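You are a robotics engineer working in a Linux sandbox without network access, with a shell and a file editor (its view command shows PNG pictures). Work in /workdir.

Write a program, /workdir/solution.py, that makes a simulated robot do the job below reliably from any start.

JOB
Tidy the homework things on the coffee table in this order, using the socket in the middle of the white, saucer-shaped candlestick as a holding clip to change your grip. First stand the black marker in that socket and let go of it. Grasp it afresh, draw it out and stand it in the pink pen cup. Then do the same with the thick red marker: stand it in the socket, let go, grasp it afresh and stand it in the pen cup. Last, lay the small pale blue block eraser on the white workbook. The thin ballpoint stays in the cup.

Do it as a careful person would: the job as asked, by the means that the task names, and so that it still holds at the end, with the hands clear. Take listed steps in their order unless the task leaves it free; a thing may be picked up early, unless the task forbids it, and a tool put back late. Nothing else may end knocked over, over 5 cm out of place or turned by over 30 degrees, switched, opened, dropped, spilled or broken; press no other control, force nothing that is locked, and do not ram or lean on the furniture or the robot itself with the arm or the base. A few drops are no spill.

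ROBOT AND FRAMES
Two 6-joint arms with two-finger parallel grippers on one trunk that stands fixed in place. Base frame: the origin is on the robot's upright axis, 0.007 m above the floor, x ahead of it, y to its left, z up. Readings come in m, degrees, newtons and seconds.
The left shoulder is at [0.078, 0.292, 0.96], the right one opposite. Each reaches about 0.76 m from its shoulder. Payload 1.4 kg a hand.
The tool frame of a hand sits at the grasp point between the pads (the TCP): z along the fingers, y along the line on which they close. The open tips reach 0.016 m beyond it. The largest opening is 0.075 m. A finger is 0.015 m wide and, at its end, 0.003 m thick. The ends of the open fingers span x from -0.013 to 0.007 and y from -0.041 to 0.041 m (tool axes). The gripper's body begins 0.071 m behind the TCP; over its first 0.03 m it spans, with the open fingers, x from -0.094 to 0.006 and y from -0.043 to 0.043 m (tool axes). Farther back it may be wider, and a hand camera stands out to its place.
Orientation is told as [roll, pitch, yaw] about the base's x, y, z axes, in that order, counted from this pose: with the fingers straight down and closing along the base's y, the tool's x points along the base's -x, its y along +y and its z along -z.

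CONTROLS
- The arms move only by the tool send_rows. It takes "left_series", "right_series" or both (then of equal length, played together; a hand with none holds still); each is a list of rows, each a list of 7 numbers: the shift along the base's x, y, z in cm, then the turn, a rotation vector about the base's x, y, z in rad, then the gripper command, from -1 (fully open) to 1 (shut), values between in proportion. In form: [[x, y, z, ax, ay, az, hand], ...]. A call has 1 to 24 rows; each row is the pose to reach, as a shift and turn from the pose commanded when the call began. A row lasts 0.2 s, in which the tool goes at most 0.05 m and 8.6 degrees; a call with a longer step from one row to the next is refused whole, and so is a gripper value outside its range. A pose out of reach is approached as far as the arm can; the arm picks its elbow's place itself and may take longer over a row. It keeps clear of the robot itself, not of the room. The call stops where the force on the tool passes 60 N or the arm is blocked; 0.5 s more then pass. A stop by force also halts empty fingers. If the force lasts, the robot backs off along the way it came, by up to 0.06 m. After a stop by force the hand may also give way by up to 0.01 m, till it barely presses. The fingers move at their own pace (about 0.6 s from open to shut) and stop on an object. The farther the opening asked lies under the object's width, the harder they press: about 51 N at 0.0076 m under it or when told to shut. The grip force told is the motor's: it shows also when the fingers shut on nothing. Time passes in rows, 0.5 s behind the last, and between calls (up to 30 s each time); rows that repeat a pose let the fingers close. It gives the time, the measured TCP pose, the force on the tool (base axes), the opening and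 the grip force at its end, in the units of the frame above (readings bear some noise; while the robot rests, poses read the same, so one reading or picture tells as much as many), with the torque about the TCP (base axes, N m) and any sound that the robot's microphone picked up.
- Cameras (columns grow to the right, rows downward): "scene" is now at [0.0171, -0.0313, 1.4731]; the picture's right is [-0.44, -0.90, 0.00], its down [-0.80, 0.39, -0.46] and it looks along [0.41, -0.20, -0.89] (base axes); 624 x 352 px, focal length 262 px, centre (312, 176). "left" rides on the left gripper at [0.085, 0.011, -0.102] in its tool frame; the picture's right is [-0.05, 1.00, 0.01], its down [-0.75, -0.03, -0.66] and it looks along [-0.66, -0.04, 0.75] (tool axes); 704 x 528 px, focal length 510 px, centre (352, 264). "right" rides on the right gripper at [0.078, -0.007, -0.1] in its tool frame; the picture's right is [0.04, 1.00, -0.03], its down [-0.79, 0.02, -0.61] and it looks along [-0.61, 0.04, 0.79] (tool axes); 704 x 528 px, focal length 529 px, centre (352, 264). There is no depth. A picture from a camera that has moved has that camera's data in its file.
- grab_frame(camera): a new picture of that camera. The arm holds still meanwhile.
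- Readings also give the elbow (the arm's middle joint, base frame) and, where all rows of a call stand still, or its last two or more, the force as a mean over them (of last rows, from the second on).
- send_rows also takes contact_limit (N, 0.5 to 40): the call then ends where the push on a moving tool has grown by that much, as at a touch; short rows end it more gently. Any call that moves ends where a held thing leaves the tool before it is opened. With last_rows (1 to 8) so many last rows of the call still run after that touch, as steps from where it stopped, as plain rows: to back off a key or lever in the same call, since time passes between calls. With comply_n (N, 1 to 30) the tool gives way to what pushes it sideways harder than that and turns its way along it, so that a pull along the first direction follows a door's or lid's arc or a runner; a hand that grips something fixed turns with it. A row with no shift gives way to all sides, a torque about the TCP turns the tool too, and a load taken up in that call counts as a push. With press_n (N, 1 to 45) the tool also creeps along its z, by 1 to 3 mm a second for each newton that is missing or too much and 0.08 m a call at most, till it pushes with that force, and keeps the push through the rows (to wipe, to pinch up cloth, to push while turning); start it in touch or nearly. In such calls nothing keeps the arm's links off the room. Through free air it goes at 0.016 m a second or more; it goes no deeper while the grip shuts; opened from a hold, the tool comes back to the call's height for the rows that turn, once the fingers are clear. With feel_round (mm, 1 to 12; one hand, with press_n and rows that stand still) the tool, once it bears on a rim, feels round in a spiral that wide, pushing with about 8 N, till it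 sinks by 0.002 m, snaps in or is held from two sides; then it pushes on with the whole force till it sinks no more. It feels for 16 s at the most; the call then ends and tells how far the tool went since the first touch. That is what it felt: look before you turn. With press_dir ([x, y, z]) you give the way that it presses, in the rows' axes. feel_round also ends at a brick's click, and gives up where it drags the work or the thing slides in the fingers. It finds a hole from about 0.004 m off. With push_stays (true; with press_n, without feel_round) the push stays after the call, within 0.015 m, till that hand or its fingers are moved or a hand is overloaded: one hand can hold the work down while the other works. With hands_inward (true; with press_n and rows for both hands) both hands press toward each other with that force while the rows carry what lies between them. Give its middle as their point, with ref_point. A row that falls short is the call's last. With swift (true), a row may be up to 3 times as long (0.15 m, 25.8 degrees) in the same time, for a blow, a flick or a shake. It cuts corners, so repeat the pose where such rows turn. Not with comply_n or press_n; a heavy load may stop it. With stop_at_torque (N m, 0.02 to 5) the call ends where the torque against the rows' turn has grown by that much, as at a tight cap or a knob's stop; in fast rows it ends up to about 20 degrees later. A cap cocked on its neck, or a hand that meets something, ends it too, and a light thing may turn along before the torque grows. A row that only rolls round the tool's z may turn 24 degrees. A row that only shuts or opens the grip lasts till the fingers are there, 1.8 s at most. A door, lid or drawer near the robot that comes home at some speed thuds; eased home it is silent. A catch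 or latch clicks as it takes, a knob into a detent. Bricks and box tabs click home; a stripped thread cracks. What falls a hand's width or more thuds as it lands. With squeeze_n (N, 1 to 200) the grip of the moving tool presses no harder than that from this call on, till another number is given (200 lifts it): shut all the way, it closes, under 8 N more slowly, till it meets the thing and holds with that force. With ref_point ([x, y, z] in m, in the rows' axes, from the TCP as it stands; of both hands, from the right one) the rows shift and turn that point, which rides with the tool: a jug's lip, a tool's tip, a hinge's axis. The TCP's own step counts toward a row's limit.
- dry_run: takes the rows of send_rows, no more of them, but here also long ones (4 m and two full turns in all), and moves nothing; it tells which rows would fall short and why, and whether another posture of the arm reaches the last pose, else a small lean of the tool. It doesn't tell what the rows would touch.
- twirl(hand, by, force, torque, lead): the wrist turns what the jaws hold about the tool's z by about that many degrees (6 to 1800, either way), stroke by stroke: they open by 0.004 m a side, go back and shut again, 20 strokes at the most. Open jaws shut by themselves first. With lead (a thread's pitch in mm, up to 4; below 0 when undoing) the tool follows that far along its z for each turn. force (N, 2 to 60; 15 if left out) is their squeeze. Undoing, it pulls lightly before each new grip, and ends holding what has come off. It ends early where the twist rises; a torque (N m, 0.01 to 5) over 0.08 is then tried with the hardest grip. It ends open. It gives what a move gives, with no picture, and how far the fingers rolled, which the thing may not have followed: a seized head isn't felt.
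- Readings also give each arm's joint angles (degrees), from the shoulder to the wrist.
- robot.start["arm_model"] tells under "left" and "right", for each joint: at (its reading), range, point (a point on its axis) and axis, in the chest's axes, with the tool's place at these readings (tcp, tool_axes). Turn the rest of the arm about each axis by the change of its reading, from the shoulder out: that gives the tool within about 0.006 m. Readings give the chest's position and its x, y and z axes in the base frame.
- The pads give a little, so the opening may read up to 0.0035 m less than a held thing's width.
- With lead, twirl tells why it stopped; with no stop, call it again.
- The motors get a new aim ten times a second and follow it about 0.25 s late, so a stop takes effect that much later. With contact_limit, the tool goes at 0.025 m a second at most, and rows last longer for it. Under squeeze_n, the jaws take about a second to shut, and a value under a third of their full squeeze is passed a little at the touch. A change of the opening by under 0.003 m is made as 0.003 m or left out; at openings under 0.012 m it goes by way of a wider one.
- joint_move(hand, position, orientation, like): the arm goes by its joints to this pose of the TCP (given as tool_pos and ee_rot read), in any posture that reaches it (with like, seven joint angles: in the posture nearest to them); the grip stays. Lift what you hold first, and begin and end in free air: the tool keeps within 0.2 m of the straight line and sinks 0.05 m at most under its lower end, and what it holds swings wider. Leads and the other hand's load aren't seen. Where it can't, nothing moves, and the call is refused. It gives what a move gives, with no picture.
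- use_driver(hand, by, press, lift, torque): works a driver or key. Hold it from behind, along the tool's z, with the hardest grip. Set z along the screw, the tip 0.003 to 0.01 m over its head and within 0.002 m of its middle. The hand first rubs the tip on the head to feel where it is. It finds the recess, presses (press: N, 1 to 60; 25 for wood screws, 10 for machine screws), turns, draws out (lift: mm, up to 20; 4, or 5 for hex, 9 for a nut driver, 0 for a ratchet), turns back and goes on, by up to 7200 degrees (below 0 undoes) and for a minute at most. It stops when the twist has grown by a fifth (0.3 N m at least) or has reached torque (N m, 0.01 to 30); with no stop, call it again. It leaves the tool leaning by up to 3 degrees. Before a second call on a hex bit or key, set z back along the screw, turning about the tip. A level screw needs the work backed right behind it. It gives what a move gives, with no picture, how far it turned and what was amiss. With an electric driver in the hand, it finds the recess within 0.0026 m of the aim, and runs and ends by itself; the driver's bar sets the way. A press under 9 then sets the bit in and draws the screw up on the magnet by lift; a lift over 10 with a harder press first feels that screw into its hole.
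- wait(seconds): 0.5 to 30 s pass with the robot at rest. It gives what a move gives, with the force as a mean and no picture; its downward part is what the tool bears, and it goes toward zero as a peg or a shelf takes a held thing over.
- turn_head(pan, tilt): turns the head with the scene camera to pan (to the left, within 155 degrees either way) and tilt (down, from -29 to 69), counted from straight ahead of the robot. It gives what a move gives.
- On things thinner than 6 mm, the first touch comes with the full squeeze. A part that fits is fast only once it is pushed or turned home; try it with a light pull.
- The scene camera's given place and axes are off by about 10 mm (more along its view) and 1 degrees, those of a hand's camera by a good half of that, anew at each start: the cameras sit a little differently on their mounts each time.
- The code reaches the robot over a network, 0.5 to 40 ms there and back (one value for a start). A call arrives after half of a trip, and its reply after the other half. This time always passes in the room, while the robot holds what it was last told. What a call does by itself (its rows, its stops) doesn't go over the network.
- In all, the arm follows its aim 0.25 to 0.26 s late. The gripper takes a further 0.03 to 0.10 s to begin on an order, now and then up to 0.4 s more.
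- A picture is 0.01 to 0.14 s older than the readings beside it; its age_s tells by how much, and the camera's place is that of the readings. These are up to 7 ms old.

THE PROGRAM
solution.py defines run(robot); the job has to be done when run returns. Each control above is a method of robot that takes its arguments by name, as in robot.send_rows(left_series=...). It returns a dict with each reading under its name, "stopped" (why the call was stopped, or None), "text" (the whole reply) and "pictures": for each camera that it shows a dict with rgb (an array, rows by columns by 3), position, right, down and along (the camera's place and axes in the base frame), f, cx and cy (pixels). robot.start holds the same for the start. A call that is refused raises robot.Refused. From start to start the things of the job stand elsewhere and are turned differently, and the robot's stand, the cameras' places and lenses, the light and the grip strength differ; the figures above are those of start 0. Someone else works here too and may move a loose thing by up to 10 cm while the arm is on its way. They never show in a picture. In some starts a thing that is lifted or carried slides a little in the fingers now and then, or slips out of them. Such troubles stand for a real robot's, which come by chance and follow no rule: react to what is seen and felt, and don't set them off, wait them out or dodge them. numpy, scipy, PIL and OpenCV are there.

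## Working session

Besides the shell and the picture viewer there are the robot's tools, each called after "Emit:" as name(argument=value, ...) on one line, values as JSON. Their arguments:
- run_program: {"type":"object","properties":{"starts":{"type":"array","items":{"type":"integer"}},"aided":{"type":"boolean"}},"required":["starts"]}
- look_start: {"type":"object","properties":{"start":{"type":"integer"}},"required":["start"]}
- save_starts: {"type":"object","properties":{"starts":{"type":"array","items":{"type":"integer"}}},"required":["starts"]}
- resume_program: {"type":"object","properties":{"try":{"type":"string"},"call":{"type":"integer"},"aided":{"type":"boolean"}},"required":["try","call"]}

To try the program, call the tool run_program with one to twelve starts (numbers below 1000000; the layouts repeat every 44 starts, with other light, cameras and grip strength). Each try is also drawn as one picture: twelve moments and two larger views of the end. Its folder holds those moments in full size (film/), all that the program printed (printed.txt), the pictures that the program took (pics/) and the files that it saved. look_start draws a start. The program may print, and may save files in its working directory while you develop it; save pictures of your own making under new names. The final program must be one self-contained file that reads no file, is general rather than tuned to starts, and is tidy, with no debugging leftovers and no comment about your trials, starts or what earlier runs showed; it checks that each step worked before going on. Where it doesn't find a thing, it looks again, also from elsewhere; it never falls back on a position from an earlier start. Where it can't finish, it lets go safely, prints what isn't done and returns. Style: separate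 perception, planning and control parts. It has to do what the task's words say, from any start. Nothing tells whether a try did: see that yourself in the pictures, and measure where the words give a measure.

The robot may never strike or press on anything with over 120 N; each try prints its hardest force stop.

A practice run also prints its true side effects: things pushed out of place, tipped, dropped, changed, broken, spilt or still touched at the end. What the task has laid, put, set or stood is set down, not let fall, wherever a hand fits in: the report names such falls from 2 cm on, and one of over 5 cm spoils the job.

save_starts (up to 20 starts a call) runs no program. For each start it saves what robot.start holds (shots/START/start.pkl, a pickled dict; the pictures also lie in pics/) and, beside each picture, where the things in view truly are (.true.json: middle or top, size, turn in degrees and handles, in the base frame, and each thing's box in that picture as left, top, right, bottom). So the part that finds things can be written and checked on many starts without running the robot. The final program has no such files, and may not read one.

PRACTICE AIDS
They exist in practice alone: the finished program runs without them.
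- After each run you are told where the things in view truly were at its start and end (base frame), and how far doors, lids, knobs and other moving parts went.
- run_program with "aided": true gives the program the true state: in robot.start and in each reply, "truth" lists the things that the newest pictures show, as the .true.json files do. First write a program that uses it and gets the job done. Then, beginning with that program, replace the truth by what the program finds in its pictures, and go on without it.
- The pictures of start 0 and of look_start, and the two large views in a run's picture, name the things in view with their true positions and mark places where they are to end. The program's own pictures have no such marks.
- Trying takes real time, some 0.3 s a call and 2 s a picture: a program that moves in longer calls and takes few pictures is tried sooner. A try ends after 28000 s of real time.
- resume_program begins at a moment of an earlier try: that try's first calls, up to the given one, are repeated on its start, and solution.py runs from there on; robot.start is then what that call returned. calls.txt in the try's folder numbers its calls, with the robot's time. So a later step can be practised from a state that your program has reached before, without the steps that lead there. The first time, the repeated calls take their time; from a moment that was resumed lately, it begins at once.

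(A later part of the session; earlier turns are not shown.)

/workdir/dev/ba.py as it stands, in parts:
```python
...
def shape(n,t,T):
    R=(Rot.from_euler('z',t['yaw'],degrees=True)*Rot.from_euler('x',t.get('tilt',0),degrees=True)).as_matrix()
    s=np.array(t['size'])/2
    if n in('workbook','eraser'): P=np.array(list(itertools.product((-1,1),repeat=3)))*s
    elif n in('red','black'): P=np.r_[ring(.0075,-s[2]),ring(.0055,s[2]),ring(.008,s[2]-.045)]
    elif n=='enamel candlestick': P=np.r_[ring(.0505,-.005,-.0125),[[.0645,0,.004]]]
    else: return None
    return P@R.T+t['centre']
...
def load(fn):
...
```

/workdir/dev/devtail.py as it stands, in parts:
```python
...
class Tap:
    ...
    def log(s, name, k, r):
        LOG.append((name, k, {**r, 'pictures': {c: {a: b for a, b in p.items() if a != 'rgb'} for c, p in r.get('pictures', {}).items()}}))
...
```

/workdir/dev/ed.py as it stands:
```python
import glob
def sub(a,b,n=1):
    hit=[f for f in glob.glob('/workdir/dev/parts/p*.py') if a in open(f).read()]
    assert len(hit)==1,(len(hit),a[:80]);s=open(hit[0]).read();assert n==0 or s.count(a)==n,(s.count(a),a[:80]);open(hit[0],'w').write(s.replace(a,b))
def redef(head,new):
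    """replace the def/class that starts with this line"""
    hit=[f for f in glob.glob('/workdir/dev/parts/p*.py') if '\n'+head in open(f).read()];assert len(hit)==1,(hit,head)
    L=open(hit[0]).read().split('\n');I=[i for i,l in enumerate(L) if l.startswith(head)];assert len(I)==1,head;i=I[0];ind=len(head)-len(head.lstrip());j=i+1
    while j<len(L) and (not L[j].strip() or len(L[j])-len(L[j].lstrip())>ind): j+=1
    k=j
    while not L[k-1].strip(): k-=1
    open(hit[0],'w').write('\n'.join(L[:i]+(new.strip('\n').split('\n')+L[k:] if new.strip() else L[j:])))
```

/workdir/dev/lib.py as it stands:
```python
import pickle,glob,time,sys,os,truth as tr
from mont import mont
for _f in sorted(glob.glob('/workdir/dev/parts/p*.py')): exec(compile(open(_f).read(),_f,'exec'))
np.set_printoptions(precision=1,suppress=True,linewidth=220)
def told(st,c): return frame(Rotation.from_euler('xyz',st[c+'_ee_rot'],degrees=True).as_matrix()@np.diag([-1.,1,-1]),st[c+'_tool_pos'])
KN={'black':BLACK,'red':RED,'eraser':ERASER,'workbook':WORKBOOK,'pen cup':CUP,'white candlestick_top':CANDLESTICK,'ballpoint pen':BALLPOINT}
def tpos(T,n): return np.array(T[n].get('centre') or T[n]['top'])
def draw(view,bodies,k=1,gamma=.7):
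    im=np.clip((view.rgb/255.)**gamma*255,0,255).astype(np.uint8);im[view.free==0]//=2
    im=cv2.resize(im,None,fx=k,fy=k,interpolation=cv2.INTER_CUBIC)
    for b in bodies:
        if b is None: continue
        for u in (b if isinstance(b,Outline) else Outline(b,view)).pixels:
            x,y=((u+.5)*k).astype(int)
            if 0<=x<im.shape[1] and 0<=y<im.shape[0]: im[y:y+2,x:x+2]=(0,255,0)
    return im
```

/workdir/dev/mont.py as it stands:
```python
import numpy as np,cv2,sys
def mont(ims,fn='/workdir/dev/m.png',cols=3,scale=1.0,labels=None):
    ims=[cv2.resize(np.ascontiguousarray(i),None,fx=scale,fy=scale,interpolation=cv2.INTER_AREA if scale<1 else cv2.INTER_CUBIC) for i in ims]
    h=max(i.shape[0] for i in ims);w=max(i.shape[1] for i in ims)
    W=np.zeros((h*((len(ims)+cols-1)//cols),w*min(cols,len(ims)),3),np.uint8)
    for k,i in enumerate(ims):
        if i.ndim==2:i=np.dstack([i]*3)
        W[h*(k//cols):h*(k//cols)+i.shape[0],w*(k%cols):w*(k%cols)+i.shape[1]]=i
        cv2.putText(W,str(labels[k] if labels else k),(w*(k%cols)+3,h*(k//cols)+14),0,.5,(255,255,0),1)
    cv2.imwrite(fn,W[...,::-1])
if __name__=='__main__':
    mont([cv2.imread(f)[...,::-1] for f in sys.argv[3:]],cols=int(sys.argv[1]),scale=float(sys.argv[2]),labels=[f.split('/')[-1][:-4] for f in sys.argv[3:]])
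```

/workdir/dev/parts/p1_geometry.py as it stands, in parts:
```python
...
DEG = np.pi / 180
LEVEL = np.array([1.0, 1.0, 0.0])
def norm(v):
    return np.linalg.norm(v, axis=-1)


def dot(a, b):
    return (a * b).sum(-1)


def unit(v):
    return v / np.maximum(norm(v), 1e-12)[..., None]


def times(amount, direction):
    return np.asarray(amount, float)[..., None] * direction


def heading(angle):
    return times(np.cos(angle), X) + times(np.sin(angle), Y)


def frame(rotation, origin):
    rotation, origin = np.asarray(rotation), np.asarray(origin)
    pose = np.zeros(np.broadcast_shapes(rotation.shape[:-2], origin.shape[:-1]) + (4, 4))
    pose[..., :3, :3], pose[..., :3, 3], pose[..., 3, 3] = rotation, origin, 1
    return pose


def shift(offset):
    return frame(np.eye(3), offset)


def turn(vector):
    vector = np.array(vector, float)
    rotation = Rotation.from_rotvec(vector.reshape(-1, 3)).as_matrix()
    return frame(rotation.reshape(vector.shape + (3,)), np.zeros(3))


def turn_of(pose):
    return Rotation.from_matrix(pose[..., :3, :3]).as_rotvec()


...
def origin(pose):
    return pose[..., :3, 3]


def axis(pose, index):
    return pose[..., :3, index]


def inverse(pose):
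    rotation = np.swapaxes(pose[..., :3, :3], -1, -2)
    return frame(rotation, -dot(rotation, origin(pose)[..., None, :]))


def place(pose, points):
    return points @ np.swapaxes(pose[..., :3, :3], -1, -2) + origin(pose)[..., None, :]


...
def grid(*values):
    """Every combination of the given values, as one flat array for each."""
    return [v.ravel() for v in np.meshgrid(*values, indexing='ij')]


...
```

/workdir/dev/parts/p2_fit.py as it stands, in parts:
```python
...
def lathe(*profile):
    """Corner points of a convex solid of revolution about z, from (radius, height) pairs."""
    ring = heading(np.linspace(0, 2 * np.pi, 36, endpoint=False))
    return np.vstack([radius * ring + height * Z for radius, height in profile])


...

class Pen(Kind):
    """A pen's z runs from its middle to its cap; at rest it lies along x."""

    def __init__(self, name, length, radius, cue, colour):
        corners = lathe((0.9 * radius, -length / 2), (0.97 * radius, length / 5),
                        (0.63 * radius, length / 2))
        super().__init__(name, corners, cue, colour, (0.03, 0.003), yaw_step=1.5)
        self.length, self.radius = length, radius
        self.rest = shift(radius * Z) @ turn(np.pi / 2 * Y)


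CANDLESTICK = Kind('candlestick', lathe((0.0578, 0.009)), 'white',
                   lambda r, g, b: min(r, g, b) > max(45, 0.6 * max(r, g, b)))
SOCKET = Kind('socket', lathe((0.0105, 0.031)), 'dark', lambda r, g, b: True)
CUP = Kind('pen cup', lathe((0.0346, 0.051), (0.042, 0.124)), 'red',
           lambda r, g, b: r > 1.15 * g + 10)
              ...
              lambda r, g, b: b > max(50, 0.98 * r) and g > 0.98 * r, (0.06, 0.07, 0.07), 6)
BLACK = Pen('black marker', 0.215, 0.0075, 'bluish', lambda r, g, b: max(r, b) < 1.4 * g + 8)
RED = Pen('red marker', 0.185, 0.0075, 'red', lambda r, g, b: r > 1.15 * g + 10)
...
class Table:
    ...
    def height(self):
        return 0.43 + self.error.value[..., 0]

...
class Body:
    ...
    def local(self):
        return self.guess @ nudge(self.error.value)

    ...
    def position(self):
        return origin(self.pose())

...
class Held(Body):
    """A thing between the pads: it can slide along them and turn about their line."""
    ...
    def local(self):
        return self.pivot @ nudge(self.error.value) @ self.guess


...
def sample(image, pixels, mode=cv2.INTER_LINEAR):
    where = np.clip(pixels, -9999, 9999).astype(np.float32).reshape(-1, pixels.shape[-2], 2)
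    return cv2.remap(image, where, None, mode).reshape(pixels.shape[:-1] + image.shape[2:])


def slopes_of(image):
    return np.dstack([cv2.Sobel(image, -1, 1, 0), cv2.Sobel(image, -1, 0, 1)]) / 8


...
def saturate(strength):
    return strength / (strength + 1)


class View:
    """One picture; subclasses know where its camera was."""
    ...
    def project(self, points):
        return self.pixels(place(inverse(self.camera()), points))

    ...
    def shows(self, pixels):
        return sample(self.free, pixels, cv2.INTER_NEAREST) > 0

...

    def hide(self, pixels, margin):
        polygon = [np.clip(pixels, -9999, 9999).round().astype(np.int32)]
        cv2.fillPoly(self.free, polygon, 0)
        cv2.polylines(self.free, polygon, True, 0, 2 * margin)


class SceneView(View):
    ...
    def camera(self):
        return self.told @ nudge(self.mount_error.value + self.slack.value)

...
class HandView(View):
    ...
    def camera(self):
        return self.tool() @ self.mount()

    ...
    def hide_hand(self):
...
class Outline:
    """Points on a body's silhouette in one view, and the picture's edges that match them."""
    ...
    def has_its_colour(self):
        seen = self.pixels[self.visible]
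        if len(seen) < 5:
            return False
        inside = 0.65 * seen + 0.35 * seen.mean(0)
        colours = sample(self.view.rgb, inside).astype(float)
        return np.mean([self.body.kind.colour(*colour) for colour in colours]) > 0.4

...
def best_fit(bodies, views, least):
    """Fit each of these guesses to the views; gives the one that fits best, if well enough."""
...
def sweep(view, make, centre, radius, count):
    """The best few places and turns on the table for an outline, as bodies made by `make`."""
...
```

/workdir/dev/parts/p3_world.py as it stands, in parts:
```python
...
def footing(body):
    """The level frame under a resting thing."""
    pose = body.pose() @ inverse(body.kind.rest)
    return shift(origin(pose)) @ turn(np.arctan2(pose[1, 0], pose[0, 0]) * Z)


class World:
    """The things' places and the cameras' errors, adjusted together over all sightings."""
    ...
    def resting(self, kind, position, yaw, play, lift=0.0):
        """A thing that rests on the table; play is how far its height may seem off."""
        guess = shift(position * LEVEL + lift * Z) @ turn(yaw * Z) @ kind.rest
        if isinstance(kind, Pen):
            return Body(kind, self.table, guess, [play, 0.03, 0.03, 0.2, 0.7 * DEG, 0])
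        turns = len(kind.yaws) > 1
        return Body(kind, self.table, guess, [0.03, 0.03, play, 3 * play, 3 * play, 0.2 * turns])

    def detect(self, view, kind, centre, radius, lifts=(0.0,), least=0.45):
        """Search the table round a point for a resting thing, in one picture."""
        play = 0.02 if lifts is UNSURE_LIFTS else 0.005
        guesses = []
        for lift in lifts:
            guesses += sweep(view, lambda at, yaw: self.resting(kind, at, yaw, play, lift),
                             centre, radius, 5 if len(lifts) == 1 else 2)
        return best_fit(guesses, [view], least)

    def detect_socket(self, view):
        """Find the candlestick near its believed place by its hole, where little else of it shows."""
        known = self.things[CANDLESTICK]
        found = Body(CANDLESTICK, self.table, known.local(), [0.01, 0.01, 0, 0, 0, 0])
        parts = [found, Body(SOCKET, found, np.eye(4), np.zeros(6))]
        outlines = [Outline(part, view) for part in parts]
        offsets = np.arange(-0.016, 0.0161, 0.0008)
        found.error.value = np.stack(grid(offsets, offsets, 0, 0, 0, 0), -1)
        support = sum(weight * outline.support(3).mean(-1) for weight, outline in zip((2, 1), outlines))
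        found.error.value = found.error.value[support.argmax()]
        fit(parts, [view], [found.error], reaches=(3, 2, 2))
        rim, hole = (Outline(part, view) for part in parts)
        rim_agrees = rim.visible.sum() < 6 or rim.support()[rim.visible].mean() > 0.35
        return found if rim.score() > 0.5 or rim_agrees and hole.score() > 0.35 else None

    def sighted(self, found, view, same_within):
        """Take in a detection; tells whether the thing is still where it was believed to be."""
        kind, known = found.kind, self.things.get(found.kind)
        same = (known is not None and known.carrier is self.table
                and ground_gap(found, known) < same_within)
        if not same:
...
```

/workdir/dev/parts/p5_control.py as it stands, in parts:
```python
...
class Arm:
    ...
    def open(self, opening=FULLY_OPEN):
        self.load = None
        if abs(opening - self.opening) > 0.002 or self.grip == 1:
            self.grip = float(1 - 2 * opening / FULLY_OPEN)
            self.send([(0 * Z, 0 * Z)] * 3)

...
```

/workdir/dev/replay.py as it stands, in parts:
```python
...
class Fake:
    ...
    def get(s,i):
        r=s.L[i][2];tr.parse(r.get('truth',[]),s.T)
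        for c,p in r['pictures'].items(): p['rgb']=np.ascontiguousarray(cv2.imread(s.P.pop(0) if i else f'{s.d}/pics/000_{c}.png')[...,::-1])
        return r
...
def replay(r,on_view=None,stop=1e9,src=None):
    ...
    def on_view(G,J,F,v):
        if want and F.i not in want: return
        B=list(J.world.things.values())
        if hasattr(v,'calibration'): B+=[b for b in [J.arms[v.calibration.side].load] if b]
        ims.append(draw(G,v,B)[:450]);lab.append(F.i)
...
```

```bash
cd /workdir/dev && export OMP_NUM_THREADS=1 && cat > parts/p2b_pens.py <<'E'


# ======================================================================================
# Perception, 3: pens. They are glossy and mirror their surroundings, so they are known by
# their edges alone, whichever side is lighter: both flanks, both ends and the cap's groove.
# ======================================================================================

def pen_edges(body, view):
    """How clearly the picture shows each piece of the flanks, and each of the three marks."""
    pose = inverse(view.camera()) @ body.pose(view)
    middle, along = origin(pose), axis(pose, 2)
    front = unit(times(dot(middle, along), along) - middle)
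    facing = frame(np.stack([front, np.cross(along, front), along], -1), middle)[..., None, :, :]
    way = unit(view.pixels(middle + 0.001 * along) - view.pixels(middle))[..., None, None, :]
    marks = body.kind.marks
    hidden_face = marks[:, :1, 2] * (dot(middle, along)[..., None, None] + marks[:, :1, 2]) > 0
    marks = np.where((hidden_face | [[False], [True], [False]])[..., None], marks, marks * [-1, 1, 1])

    def clearness(groups, normal, play):
        pixels = view.pixels(place(facing, groups))
        shown = view.shows(pixels).mean(-1) > 0.6
        normal = np.broadcast_to(normal, pixels.shape[:-2] + (1, 2))
        best = 0
        for step, weight in ((-play, 0.75), (0, 1), (play, 0.75)):
            slope = np.stack([sample(s, pixels + step * normal).mean(-2) for s in view.colour_slopes()], -1)
            across, aslant = norm(dot(slope, normal)), norm(dot(slope, normal[..., ::-1] * [1, -1]))
            best = np.maximum(best, weight * (across - aslant))
        return np.where(shown, saturate(best), np.nan)

    return clearness(body.kind.flanks, way[..., ::-1] * [1, -1], 0.9), clearness(marks, way, 1.5)


def pen_likeness(body, views):
    """From 0 to 1, how much the pictures look like the pen at its present pose."""
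    total = 0
    for view in views:
        flanks, marks = (np.nan_to_num(clear, nan=0.3) for clear in pen_edges(body, view))
        left, right = flanks[..., 0::2].mean(-1), flanks[..., 1::2].mean(-1)
        total = total + (left * right * marks.mean(-1)) ** (1 / 3)
    return total / len(views)


def climb(body, views, *searches):
    """Move a pen to where it looks most alike; a search maps its errors' indices to (span, step)."""
    for search in searches:
        offsets = [[0.0]] * 6
        for index, (span, step) in search.items():
            offsets[index] = np.arange(-span, span + step / 2, step)
        trials = body.error.value + np.stack(grid(*offsets), -1)
        body.error.value = trials
        likeness = pen_likeness(body, views)
        best = (likeness - 0.02 * np.log1p(norm(trials / body.error.sigma) ** 2)).argmax()
        body.error.value, body.score = trials[best], likeness[best]
    return body
E
python3 - <<'E'
from ed import *
redef("class Pen(",'''
class Pen(Kind):
    """A pen's z runs from its middle to its cap; at rest it lies along x."""

    def __init__(self, name, length, radius, cue, colour):
        stations, radii = np.array([-0.5, 0.22, 0.5]) * length, np.array([0.92, 1, 0.62]) * radius
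        super().__init__(name, lathe(*zip(radii, stations)), cue, colour, (0.03, 0.003), yaw_step=1.5)
        self.length, self.radius = length, radius
        self.rest = shift(radius * Z) @ turn(np.pi / 2 * Y)
        z = np.linspace(-0.485, 0.485, 40).reshape(4, 1, 10) * length
        y = np.where(z < stations[1], 0.93 * radius, np.interp(z, stations, radii)) * [[1], [-1]]
        self.flanks = (times(y, Y) + times(z, Z)).reshape(8, 10, 3)
        arc = heading(np.linspace(-40, 40, 7) * DEG)
        self.marks = radii[:, None, None] * arc + times(stations, Z)[:, None]
''')
sub("""    def hide(self, pixels, margin):""",'''    def colour_slopes(self):
        """The slopes of lightness and of two hues, along the rows and along the columns."""
        if 'colours' not in self.cache:
            r, g, b = cv2.split(np.log(self.rgb.astype(np.float32) + 18))
            parts = ((r + g + b) / 0.11, 0.6), ((r - g) / 0.05, 1.0), ((b - r) / 0.02, 1.2)
            image = np.dstack([cv2.GaussianBlur(part, (0, 0), blur) for part, blur in parts])
            self.cache['colours'] = np.dsplit(slopes_of(image), 2)
            self.cache['colours'] = [np.ascontiguousarray(s) for s in self.cache['colours']]
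        return self.cache['colours']

    def hide(self, pixels, margin):''')
sub("""        return best_fit(guesses, [view], least)

    def detect_socket""",'''        return best_fit(guesses, [view], least)

    def detect_pen(self, view, pen, centre, radius, least=0.5):
        """Search the table round a point for a lying marker, in one picture."""
        guesses = sweep(view, lambda at, yaw: self.resting(pen, at, yaw, 0.003), centre, radius, 10)
        if pen in self.things:
            base = footing(self.things[pen])
            guesses.append(self.resting(pen, origin(base), turn_of(base)[2], 0.003))
        found = []
        for guess in guesses:
            climb(guess, [view], {1: (0.007, 0.0007), 3: (3 * DEG, 0.5 * DEG)})
            base = footing(guess)
            for flip in (0, np.pi):
                body = self.resting(pen, origin(base), turn_of(base)[2] + flip, 0.003)
                found.append(climb(body, [view], {2: (0.09, 0.001)}))
        found = [body for body in found if Outline(body, view).has_its_colour()]
        fine = {1: (0.002, 0.00025), 3: (1 * DEG, 0.2 * DEG)}, {0: (0.003, 0.001), 1: (0.001, 0.0005), 2: (0.004, 0.0005)}
        found = [climb(body, [view], *fine) for body in sorted(found, key=lambda body: -body.score)[:8]]
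        self.debug = found
        return max([body for body in found if body.score > least], key=lambda body: body.score, default=None)

    def detect_socket''')
E
cat > dump.py <<'E'
"""dump.py RUNS: store each hand view with beliefs as plain data -> data/RUN.pkl"""
from replay import *
os.makedirs('data',exist_ok=True)
for r in sys.argv[1:]:
    out=[];pre={}
    def on_view(G,J,F,v):
        if not hasattr(v,'calibration'): return
        a=J.arms[v.calibration.side]
        out.append(dict(i=F.i,v=v,done=v.calibration.done,T=dict(F.T),load=a.load and (a.load.kind.name,a.load.local()),things={k.name:(b.pose(),b.carrier is J.world.table) for k,b in J.world.things.items()},cam=v.camera(),tool=v.tool(),h=J.world.table.height()))
        if v.calibration.done:
            for o in out:
                if not o['done']: o.update(done=True,cam=o['v'].camera(),tool=o['v'].tool(),h=out[-1]['h'],things=out[-1]['things'],cal=True)
    G,J,F,V=replay(r,on_view)
    for o in out:
        v=o.pop('v');o.update(rgb=v.rgb,f=v.focal,opening=v.opening,run=os.path.basename(F.d))
    pickle.dump(out,open('data/'+os.path.basename(F.d)+'.pkl','wb'))
E
cat >> lib.py <<'E'
class Plain(HandView):
    def __init__(s,o):
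        C=o['cam'];View.__init__(s,dict(rgb=o['rgb'],f=o['f'],cx=352,cy=264,right=C[:3,0],down=C[:3,1],along=C[:3,2],position=C[:3,3]));s.o=o;s.opening=o['opening'];s.hide_hand()
    def tool(s): return s.o['tool']
    def mount(s): return inverse(s.o['tool'])@s.o['cam']
    def unknowns(s): return []
def data(pat='*'):
    for f in sorted(glob.glob(f'/workdir/dev/data/{pat}.pkl')):
        for o in pickle.load(open(f,'rb')): yield o
def world_of(o):
    W=World();W.table.error.value[0]=o['h']-.43
    for k in KN.values():
        if k.name in o['things']:
            P,rest=o['things'][k.name];b=W.resting(k,0*Z,0,.001);b.guess=shift(-o['h']*Z)@P
            if rest: W.things[k]=b
    return W
def strip(v,P,k=3,w=14,l=125):
    a=P[:3,2];c=P[:3,3];s=unit(np.cross(a,c-v.camera()[:3,3]))
    pts=c+np.arange(-l,l,1/k)[None,:,None]/1000*a+np.arange(-w,w,1/k)[:,None,None]/1000*s
    im=sample(v.rgb,v.project(pts),cv2.INTER_CUBIC);return ((im/255.)**.6*255).astype(np.uint8)
def offset(o): return (o['things']['candlestick'][0][:3,3]-tpos(o['T'],'white candlestick_top'))*LEVEL
E
python3 dump.py 011_start4 011_start16 & python3 dump.py 011_start0 010_start23; wait
cat > t_pen.py <<'E'
from lib import *
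ims=[];lab=[];n=0
for o in data(sys.argv[2] if len(sys.argv)>2 else '*'):
    name=sys.argv[1];k=KN[name];t=o['T'].get(name)
    if not t or t.get('tilt',0)<85 or o['load']: continue
    v=Plain(o);W=world_of(o);tb=W.resting(k,t['centre']+offset(o),np.radians(t['yaw']-90),.001);vis=Outline(tb,v).visible.mean()
    if vis<.55: continue
    W.things.pop(k,0);t0=time.time();b=W.detect_pen(v,k,tb.position()+.03*X,.15,least=0);dt=time.time()-t0
    d=origin(v.camera())-tb.position();s=f"{o['run'][1:]} {o['i']:3d} vis {vis:.1f} d {norm(d):.2f} el {np.degrees(np.arcsin(unit(d)[2])):.0f} "
    if b is None: print(s,'none');continue
    e=inverse(footing(tb))@footing(b);rest=[c.score for c in W.debug if norm(c.position()-b.position())>.005 or dot(axis(c.pose(),2),axis(b.pose(),2))<0]
    fl,mk=pen_edges(b,v)
    print(s,e[:2,3]*1000,'%.1f'%(turn_of(e)[2]/DEG),'score %.2f next %.2f'%(b.score,max(rest+[0])),fl,mk,'%.1fs'%dt)
    im=strip(v,b.pose());L=int((125-k.length*500)*3);im[:12,[L,-L]]=(0,255,0);im[[21,63],:25]=(0,255,0);ims.append(im);lab.append(f"        {o['run'][9:]} {o['i']}")
mont(ims,cols=3,scale=.7,labels=lab)
E
python3 t_pen.py black
```

```text
10_start23  10 vis 1.0 d 0.56 el 48  [-1.4  1.4] 0.5 score 0.75 next 0.69 [0.9 0.8 0.9 0.8 0.9 0.7 0.8 0.7] [0.8 0.6 0.5] 0.5s
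10_start23  21 vis 1.0 d 0.22 el 80  [3.5 1.9] 0.4 score 0.76 next 0.68 [0.9 0.9 0.9 0.9 0.9 0.9 0.8 0.8] [0.7 0.7 nan] 0.5s
10_start23  23 vis 1.0 d 0.48 el 82  [2.6 0.8] 0.5 score 0.78 next 0.68 [0.9 0.7 0.9 0.8 0.9 0.8 0.8 0.8] [0.7 0.6 0.8] 0.5s
10_start23  25 vis 1.0 d 0.23 el 81  [ 2.2 -1.8] -0.1 score 0.80 next 0.68 [0.9 0.9 0.9 0.9 0.9 0.9 0.9 0.8] [0.8 0.6 0.7] 0.5s
10_start23  27 vis 0.8 d 0.21 el 33  [-4.4 -0.1] -178.2 score 0.54 next 0.42 [0.6 0.8 0.5 0.8 0.8 0.9 nan nan] [0.2 0.8 nan] 0.5s
11_start0   8 vis 1.0 d 0.53 el 72  [19.2 21. ] -0.3 score 0.75 next 0.74 [0.9 0.9 0.9 0.9 0.9 0.9 0.8 0.7] [0.8 0.  0.8] 0.5s
11_start0  21 vis 0.9 d 0.30 el 78  [-0.1  4. ] -0.5 score 0.72 next 0.68 [0.7 0.8 0.8 0.9 0.8 0.9 0.7 0.9] [nan 0.6 0.7] 0.5s
11_start0  23 vis 1.0 d 0.43 el 79  [-1.8 -0.1] -0.1 score 0.81 next 0.71 [0.8 0.9 0.8 0.9 0.8 0.9 0.7 0.9] [0.8 0.7 0.9] 0.5s
11_start0  25 vis 1.0 d 0.37 el 75  [1.1 0.6] -1.6 score 0.77 next 0.69 [0.9 0.8 0.8 0.9 0.8 0.9 0.6 0.9] [0.6 0.5 0.8] 0.5s
11_start0  28 vis 0.6 d 0.19 el 42  [-12.3   2.5] -0.0 score 0.60 next 0.54 [0.8 0.9 0.8 0.9 0.8 0.8 nan nan] [0.7 nan nan] 0.5s
11_start16  10 vis 0.9 d 0.52 el 50  [ 1.5 -3.9] -1.5 score 0.74 next 0.67 [0.9 0.9 0.8 0.9 0.8 0.9 0.8 0.8] [0.7 0.7 nan] 0.5s
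11_start16  13 vis 0.6 d 0.44 el 72  [-10.1  -3.7] -1.4 score 0.53 next 0.52 [0.7 0.9 0.8 0.9 0.8 0.9 nan nan] [0.3 nan nan] 0.5s
11_start16  15 vis 0.8 d 0.52 el 64  [-59.3  -0.5] 178.0 score 0.68 next 0.67 [0.9 0.8 0.9 0.8 0.9 0.7 0.4 0. ] [0.7 0.7 0.6] 0.5s
11_start16  21 vis 0.9 d 0.32 el 89  [0.7 2. ] -1.2 score 0.71 next 0.60 [0.8 0.9 0.8 0.9 0.8 0.9 0.7 0.8] [nan 0.5 0.8] 0.5s
11_start16  23 vis 1.0 d 0.48 el 86  [-4.1  1.9] -1.1 score 0.77 next 0.68 [0.8 0.8 0.9 0.9 0.8 0.9 0.8 0.8] [0.7 0.5 0.8] 0.5s
11_start16  25 vis 1.0 d 0.25 el 73  [-1.8  1.3] -1.0 score 0.80 next 0.68 [0.8 0.9 0.8 0.9 0.8 0.9 0.8 0.9] [0.8 0.4 0.9] 0.5s
11_start16  28 vis 0.7 d 0.19 el 35  [ 6.  32.1] 3.4 score 0.47 next 0.47 [0.8 0.8 0.4 0.5 nan nan nan nan] [0.8 nan nan] 0.5s
11_start4  10 vis 1.0 d 0.49 el 38  [0.6 0.5] 0.4 score 0.81 next 0.72 [0.7 0.9 0.8 0.9 0.8 0.9 0.8 0.9] [0.9 0.7 0.8] 0.5s
11_start4  15 vis 0.7 d 0.54 el 52  [49.1  6.5] 2.6 score 0.63 next 0.61 [0.8 0.9 0.8 0.9 0.8 0.8 nan nan] [nan 0.9 nan] 0.5s
11_start4  19 vis 0.6 d 0.24 el 73  [-2.  -2.3] -0.6 score 0.62 next 0.53 [nan nan 0.7 0.9 0.8 0.8 0.6 0.8] [nan 0.7 0.7] 0.5s
11_start4  21 vis 1.0 d 0.26 el 85  [-1.1 -0.4] -0.8 score 0.70 next 0.62 [0.7 0.9 0.6 0.9 0.8 0.8 0.6 0.7] [0.6 0.7 0.5] 0.5s
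11_start4  23 vis 0.8 d 0.42 el 88  [-2.5  2.7] -1.3 score 0.65 next 0.57 [0.8 0.8 0.8 0.8 0.8 0.8 nan nan] [0.8 0.7 nan] 0.5s
11_start4  25 vis 1.0 d 0.27 el 76  [-5.7 -0.5] -0.5 score 0.78 next 0.65 [0.8 0.9 0.7 0.9 0.8 0.9 0.7 0.8] [0.7 0.7 0.8] 0.5s
11_start4  27 vis 0.7 d 0.18 el 38  [ 6.1 -0.7] -1.2 score 0.51 next 0.47 [0.5 0.6 0.7 0.8 0.8 0.8 nan nan] [0.5 nan nan] 0.5s
```

View /workdir/dev/m.png

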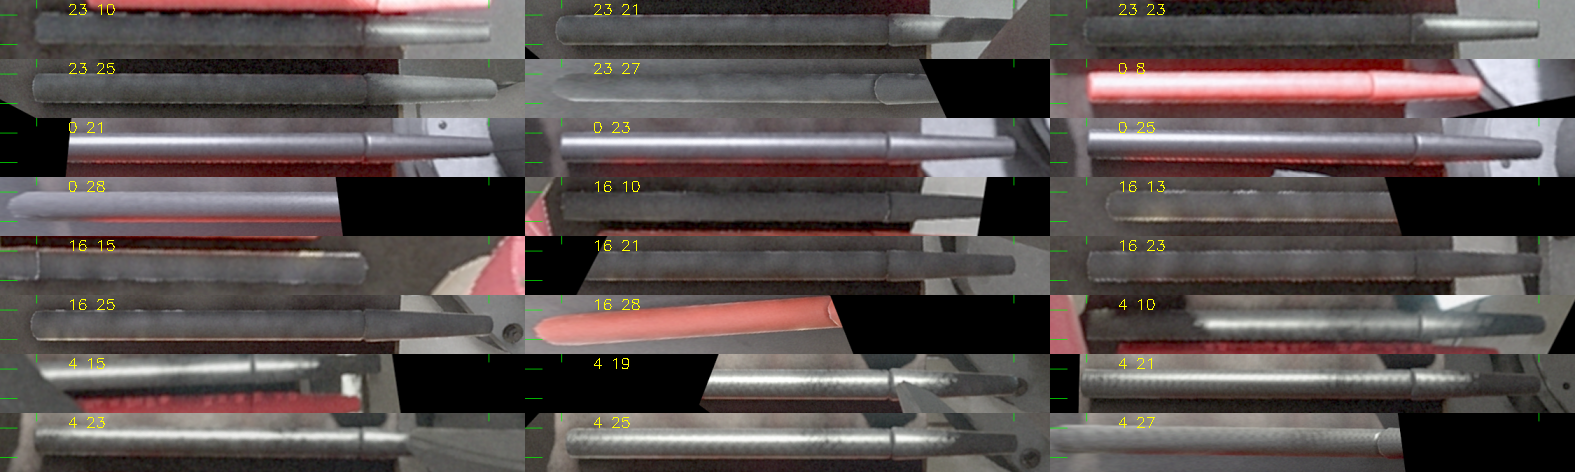

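```bash
cd /workdir/dev && export OMP_NUM_THREADS=1 && python3 - <<'E'
from ed import *
sub("lambda r, g, b: max(r, b) < 1.4 * g + 8)","lambda r, g, b: r < 1.15 * g + 8 and b < 1.4 * g + 8)")
sub("""        pixels = view.pixels(place(facing, groups))
        shown = view.shows(pixels).mean(-1) > 0.6
        normal = np.broadcast_to(normal, pixels.shape[:-2] + (1, 2))
""","""        points = place(facing, groups)
        pixels = view.pixels(points)
        shown = view.shows(pixels).mean(-1) > 0.6
        play = np.clip(0.00045 * view.focal / points[..., 2:].mean(-2, keepdims=True), play, 2.2)
""")
sub("saturate(best), np.nan)","saturate(best / 1.5), np.nan)")
redef("def pen_likeness(",'''
def pen_likeness(body, views):
    """From 0 to 1, how much the pictures look like the pen at its present pose."""
    logs = [np.log(0.12 + np.nan_to_num(clear, nan=0.25)).mean(-1)
            for view in views for clear in pen_edges(body, view)]
    return np.exp(np.mean(logs, 0)) - 0.12
''')
E
python3 t_pen.py black | cut -c1-85 > o1.txt & cat > t_held.py <<'E'
from lib import *
ims=[];lab=[]
for o in data(sys.argv[1] if len(sys.argv)>1 else '*'):
    if not o['load']: continue
    name=o['load'][0].split()[0]
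    if name=='eraser': continue
    k=KN[name];t=o['T'].get(name);v=Plain(o);t0=time.time();L=o['load'][1]
    if (o['tool']@L)[2,2]<0: L=L@turn(np.pi*Y)
    b=Held(k,L)
    climb(b,[v],{1:(.0015,.0003),3:(1.5*DEG,.3*DEG)},{4:(12*DEG,.4*DEG),2:(.04,.001)},{1:(.001,.00025),3:(1*DEG,.25*DEG)},{0:(.002,.001),4:(2*DEG,.25*DEG),2:(.004,.0005)})
    P=b.pose(v);fl,mk=pen_edges(b,v)
    print(o['run'][1:],o['i'],(origin(P)-offset(o)-t['centre']-Z*(o['h']-o['T']['coffee table']['foot_top_z'][1]))*1000,'tilt %.1f'%np.degrees(np.arccos(P[2,2])),t.get('tilt'),'%.2f'%b.score,fl,mk,b.error.value*[1e3,1e3,1e3,57,57,57],'%.1fs'%(time.time()-t0))
    im=draw(v,[b]);x=int(v.project(origin(P)[None])[0,0]);ims.append(im[:440,x-65:x+65]);lab.append(f"{o['run'][9:]} {o['i']}")
mont(ims,cols=8,scale=1.4,labels=lab,fn='m2.png')
E
python3 t_held.py; wait; cat o1.txt
```

```text
10_start23  10 vis 1.0 d 0.56 el 48  [-1.4  2.1] 0.1 score 0.63 next 0.57 [0.8 0.7 0.
10_start23  21 vis 1.0 d 0.22 el 80  [3.5 2. ] 0.4 score 0.64 next 0.56 [0.9 0.8 0.9 
10_start23  23 vis 1.0 d 0.48 el 82  [2.6 0.8] 0.5 score 0.67 next 0.54 [0.8 0.6 0.9 
10_start23  25 vis 1.0 d 0.23 el 81  [ 2.2 -1.8] -0.1 score 0.69 next 0.54 [0.8 0.8 0
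10_start23  27 vis 0.8 d 0.21 el 33  [-4.9  0.1] -178.2 score 0.39 next 0.31 [0.5 0.7
11_start0   8 vis 1.0 d 0.53 el 72  [ 1.7 -5.4] -0.2 score 0.64 next 0.57 [0.6 0.7 0.
11_start0  21 vis 0.9 d 0.30 el 78  [-0.1  3.8] -0.8 score 0.60 next 0.40 [0.6 0.8 0.
11_start0  23 vis 1.0 d 0.43 el 79  [-1.7 -0.7] -0.1 score 0.73 next 0.50 [0.7 0.8 0.
11_start0  25 vis 1.0 d 0.37 el 75  [1.6 0.4] -1.8 score 0.65 next 0.51 [0.8 0.7 0.8 
11_start0  28 vis 0.6 d 0.19 el 42  [-12.3   2.5] -0.0 score 0.46 next 0.37 [0.8 0.8 
11_start16  10 vis 0.9 d 0.52 el 50  [ 1.5 -4.1] -1.5 score 0.61 next 0.50 [0.8 0.9 0
11_start16  13 vis 0.6 d 0.44 el 72  [ 2.2 -4. ] -0.8 score 0.39 next 0.39 [0.8 0.8 0
11_start16  15 vis 0.8 d 0.52 el 64  [-59.3  -0.2] 177.8 score 0.55 next 0.54 [0.9 0.
11_start16  21 vis 0.9 d 0.32 el 89  [0.2 2.5] -1.5 score 0.58 next 0.42 [0.7 0.8 0.7
11_start16  23 vis 1.0 d 0.48 el 86  [-3.9  2.1] -1.1 score 0.67 next 0.51 [0.8 0.8 0
11_start16  25 vis 1.0 d 0.25 el 73  [-1.8  1.3] -1.1 score 0.69 next 0.00 [0.7 0.9 0
11_start16  28 vis 0.7 d 0.19 el 35  [ 5.5 32. ] 3.1 score 0.37 next 0.34 [0.8 0.7 0.
11_start4  10 vis 1.0 d 0.49 el 38  [-0.3 -1. ] 0.7 score 0.74 next 0.62 [0.7 0.8 0.7
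11_start4  15 vis 0.7 d 0.54 el 52  [-2.4 -3.3] 0.0 score 0.50 next 0.49 [nan nan 0.7
11_start4  19 vis 0.6 d 0.24 el 73  [-2.  -2.3] -0.6 score 0.50 next 0.40 [nan nan 0.
11_start4  21 vis 1.0 d 0.26 el 85  [-2.7  9.2] -1.9 score 0.49 next 0.47 [0.5 0.8 0.
11_start4  23 vis 0.8 d 0.42 el 88  [-2.5  2.2] -1.9 score 0.53 next 0.37 [0.7 0.7 0.
11_start4  25 vis 1.0 d 0.27 el 76  [-5.9 -0.9] -0.4 score 0.70 next 0.54 [0.7 0.8 0.
11_start4  27 vis 0.7 d 0.18 el 38  [ 7.6 -0.8] -1.0 score 0.40 next 0.35 [0.6 0.6 0.Traceback (most recent call last):
  File "/workdir/dev/t_held.py", line 10, in <module>
    climb(b,[v],{1:(.0015,.0003),3:(1.5*DEG,.3*DEG)},{4:(12*DEG,.4*DEG),2:(.04,.001)},{1:(.001,.00025),3:(1*DEG,.25*DEG)},{0:(.002,.001),4:(2*DEG,.25*DEG),2:(.004,.0005)})
    ~~~~~^^^^^^^^^^^^^^^^^^^^^^^^^^^^^^^^^^^^^^^^^^^^^^^^^^^^^^^^^^^^^^^^^^^^^^^^^^^^^^^^^^^^^^^^^^^^^^^^^^^^^^^^^^^^^^^^^^^^^^^^^^^^^^^^^^^^^^^^^^^^^^^^^^^^^^^^^^^^^^^^^^
  File "/workdir/dev/parts/p2b_pens.py", line 49, in climb
    likeness = pen_likeness(body, views)
  File "/workdir/dev/parts/p2b_pens.py", line 37, in pen_likeness
    for view in views for clear in pen_edges(body, view)]
                                   ~~~~~~~~~^^^^^^^^^^^^
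  File "/workdir/dev/parts/p2b_pens.py", line 31, in pen_edges
    return clearness(body.kind.flanks, way[..., ::-1] * [1, -1], 0.9), clearness(marks, way, 1.5)
           ~~~~~~~~~^^^^^^^^^^^^^^^^^^^^^^^^^^^^^^^^^^^^^^^^^^^^^^^^^
  File "/workdir/dev/parts/p2b_pens.py", line 22, in clearness
    shown = view.shows(pixels).mean(-1) > 0.6
            ~~~~~~~~~~^^^^^^^^
  File "/workdir/dev/parts/p2_fit.py", line 217, in shows
    return sample(self.free, pixels, cv2.INTER_NEAREST) > 0
           ~~~~~~^^^^^^^^^^^^^^^^^^^^^^^^^^^^^^^^^^^^^^
  File "/workdir/dev/parts/p2_fit.py", line 174, in sample
    return cv2.remap(image, where, None, mode).reshape(pixels.shape[:-1] + image.shape[2:])
           ~~~~~~~~~^^^^^^^^^^^^^^^^^^^^^^^^^^
cv2.error: OpenCV(4.12.0) /io/opencv/modules/imgproc/src/imgwarp.cpp:1713: error: (-215:Assertion failed) dst.cols < SHRT_MAX && dst.rows < SHRT_MAX && src.cols < SHRT_MAX && src.rows < SHRT_MAX in function 'remap'
```

View /workdir/dev/m2.png

```text
The path /workdir/dev/m2.png does not exist. Please provide a valid path.
```

```bash
cd /workdir/dev && export OMP_NUM_THREADS=1 && python3 - <<'E'
from ed import *
sub(".reshape(-1, pixels.shape[-2], 2)",".reshape(len(pixels), -1, 2)")
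E
python3 t_held.py
```

```text
11_start0 41 [5.6 4.3 4.3] tilt 3.7 1 0.33 [nan 0.5 nan nan 0.7 nan nan nan] [nan 0.6 nan] [ 0.   0.1 -3.   0.8 -0.3  0. ] 0.2s
11_start0 44 [ 5.7  3.9 10.1] tilt 4.1 4 0.34 [nan 0.6 nan nan 0.7 0.4 nan nan] [0.2 0.6 nan] [ 0.  -0.  -1.5 -0.   3.3  0. ] 0.2s
11_start0 47 [ 5.1  1.1 10.4] tilt 3.4 5 0.34 [nan 0.6 nan nan 0.6 0.3 nan nan] [0.3 0.6 nan] [ 0.  -0.3 -1.   0.2  3.6  0. ] 0.2s
11_start0 51 [ 9.3 -2.2  8.1] tilt 2.5 4 0.33 [nan 0.5 nan nan 0.6 0.4 nan nan] [nan 0.5 nan] [ 0.  -0.  -3.5  0.6  1.1  0. ] 0.2s
11_start16 40 [ 2.  -1.4 -5.3] tilt 0.5 1 0.45 [nan 0.7 nan 0.8 nan nan 0.4 0.6] [0.8 0.6 nan] [ 0.   0.  -5.5 -0.3  0.9  0. ] 0.2s
11_start16 43 [ 0.9 -2.4  6.2] tilt 2.6 1 0.40 [nan 0.6 nan 0.8 nan nan nan 0.3] [0.8 0.5 nan] [ 2.   0.9  1.5 -0.9  1.5  0. ] 0.2s
11_start16 46 [ 1.6 -0.2 -1.7] tilt 0.4 0 0.45 [nan 0.6 nan 0.8 nan nan 0.3 0.6] [0.8 0.7 nan] [ 0.  -0.  -6.5 -0.   0.6  0. ] 0.2s
11_start4 40 [  2.9   2.7 -12. ] tilt 4.2 5 0.38 [0.6 nan 0.5 nan nan nan 0.4 0.6] [0.5 0.3 0.3] [ 0.  -0.8 -2.5  0.  -1.7  0. ] 0.2s
11_start4 43 [ 2.7  3.7 -6.6] tilt 1.1 1 0.40 [0.3 nan 0.7 nan nan nan 0.8 0.5] [0.7 0.4 nan] [-1.  -0.  -0.5 -0.   1.1  0. ] 0.2s
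11_start4 46 [ 1.9  7.7 -7.4] tilt 2.0 1 0.38 [0.1 0.7 0.5 nan nan nan 0.7 0.4] [0.6 0.5 nan] [ 1.   0.3 -2.  -0.3 -1.9  0. ] 0.2s
11_start4 79 [ 3.  -2.4 -6.1] tilt 6.4 6 0.48 [0.8 0.6 0.7 0.7 0.2 0.6 nan nan] [0.3 0.4 0.8] [ 1.   0.3 -1.5  0.3  0.2  0. ] 0.2s
11_start4 118 [ 2.7 -0.4 -5.7] tilt 5.9 1 0.46 [0.6 nan 0.5 nan nan nan 0.7 0.7] [0.8 0.6 nan] [  1.   -1.1 -26.5  -0.8  -0.8   0. ] 0.2s
11_start4 121 [ 3.3 -1.2 35.3] tilt 0.8 6 0.36 [0.6 nan nan nan 0.6 0.8 nan nan] [0.7 nan nan] [ 0.  -0.   2.5  0.   1.   0. ] 0.2s
11_start4 124 [ 2.5 -1.5 33.6] tilt 0.7 8 0.35 [0.5 nan nan nan 0.7 0.8 nan nan] [0.6 nan nan] [ 0.   0.1  2.  -0.2 -1.2  0. ] 0.2s
11_start4 128 [ 1.5  0.  34.2] tilt 2.3 9 0.35 [0.5 nan nan nan 0.7 0.8 nan nan] [0.6 nan nan] [-1.  -0.4  2.  -0.3  1.2  0. ] 0.2s
```

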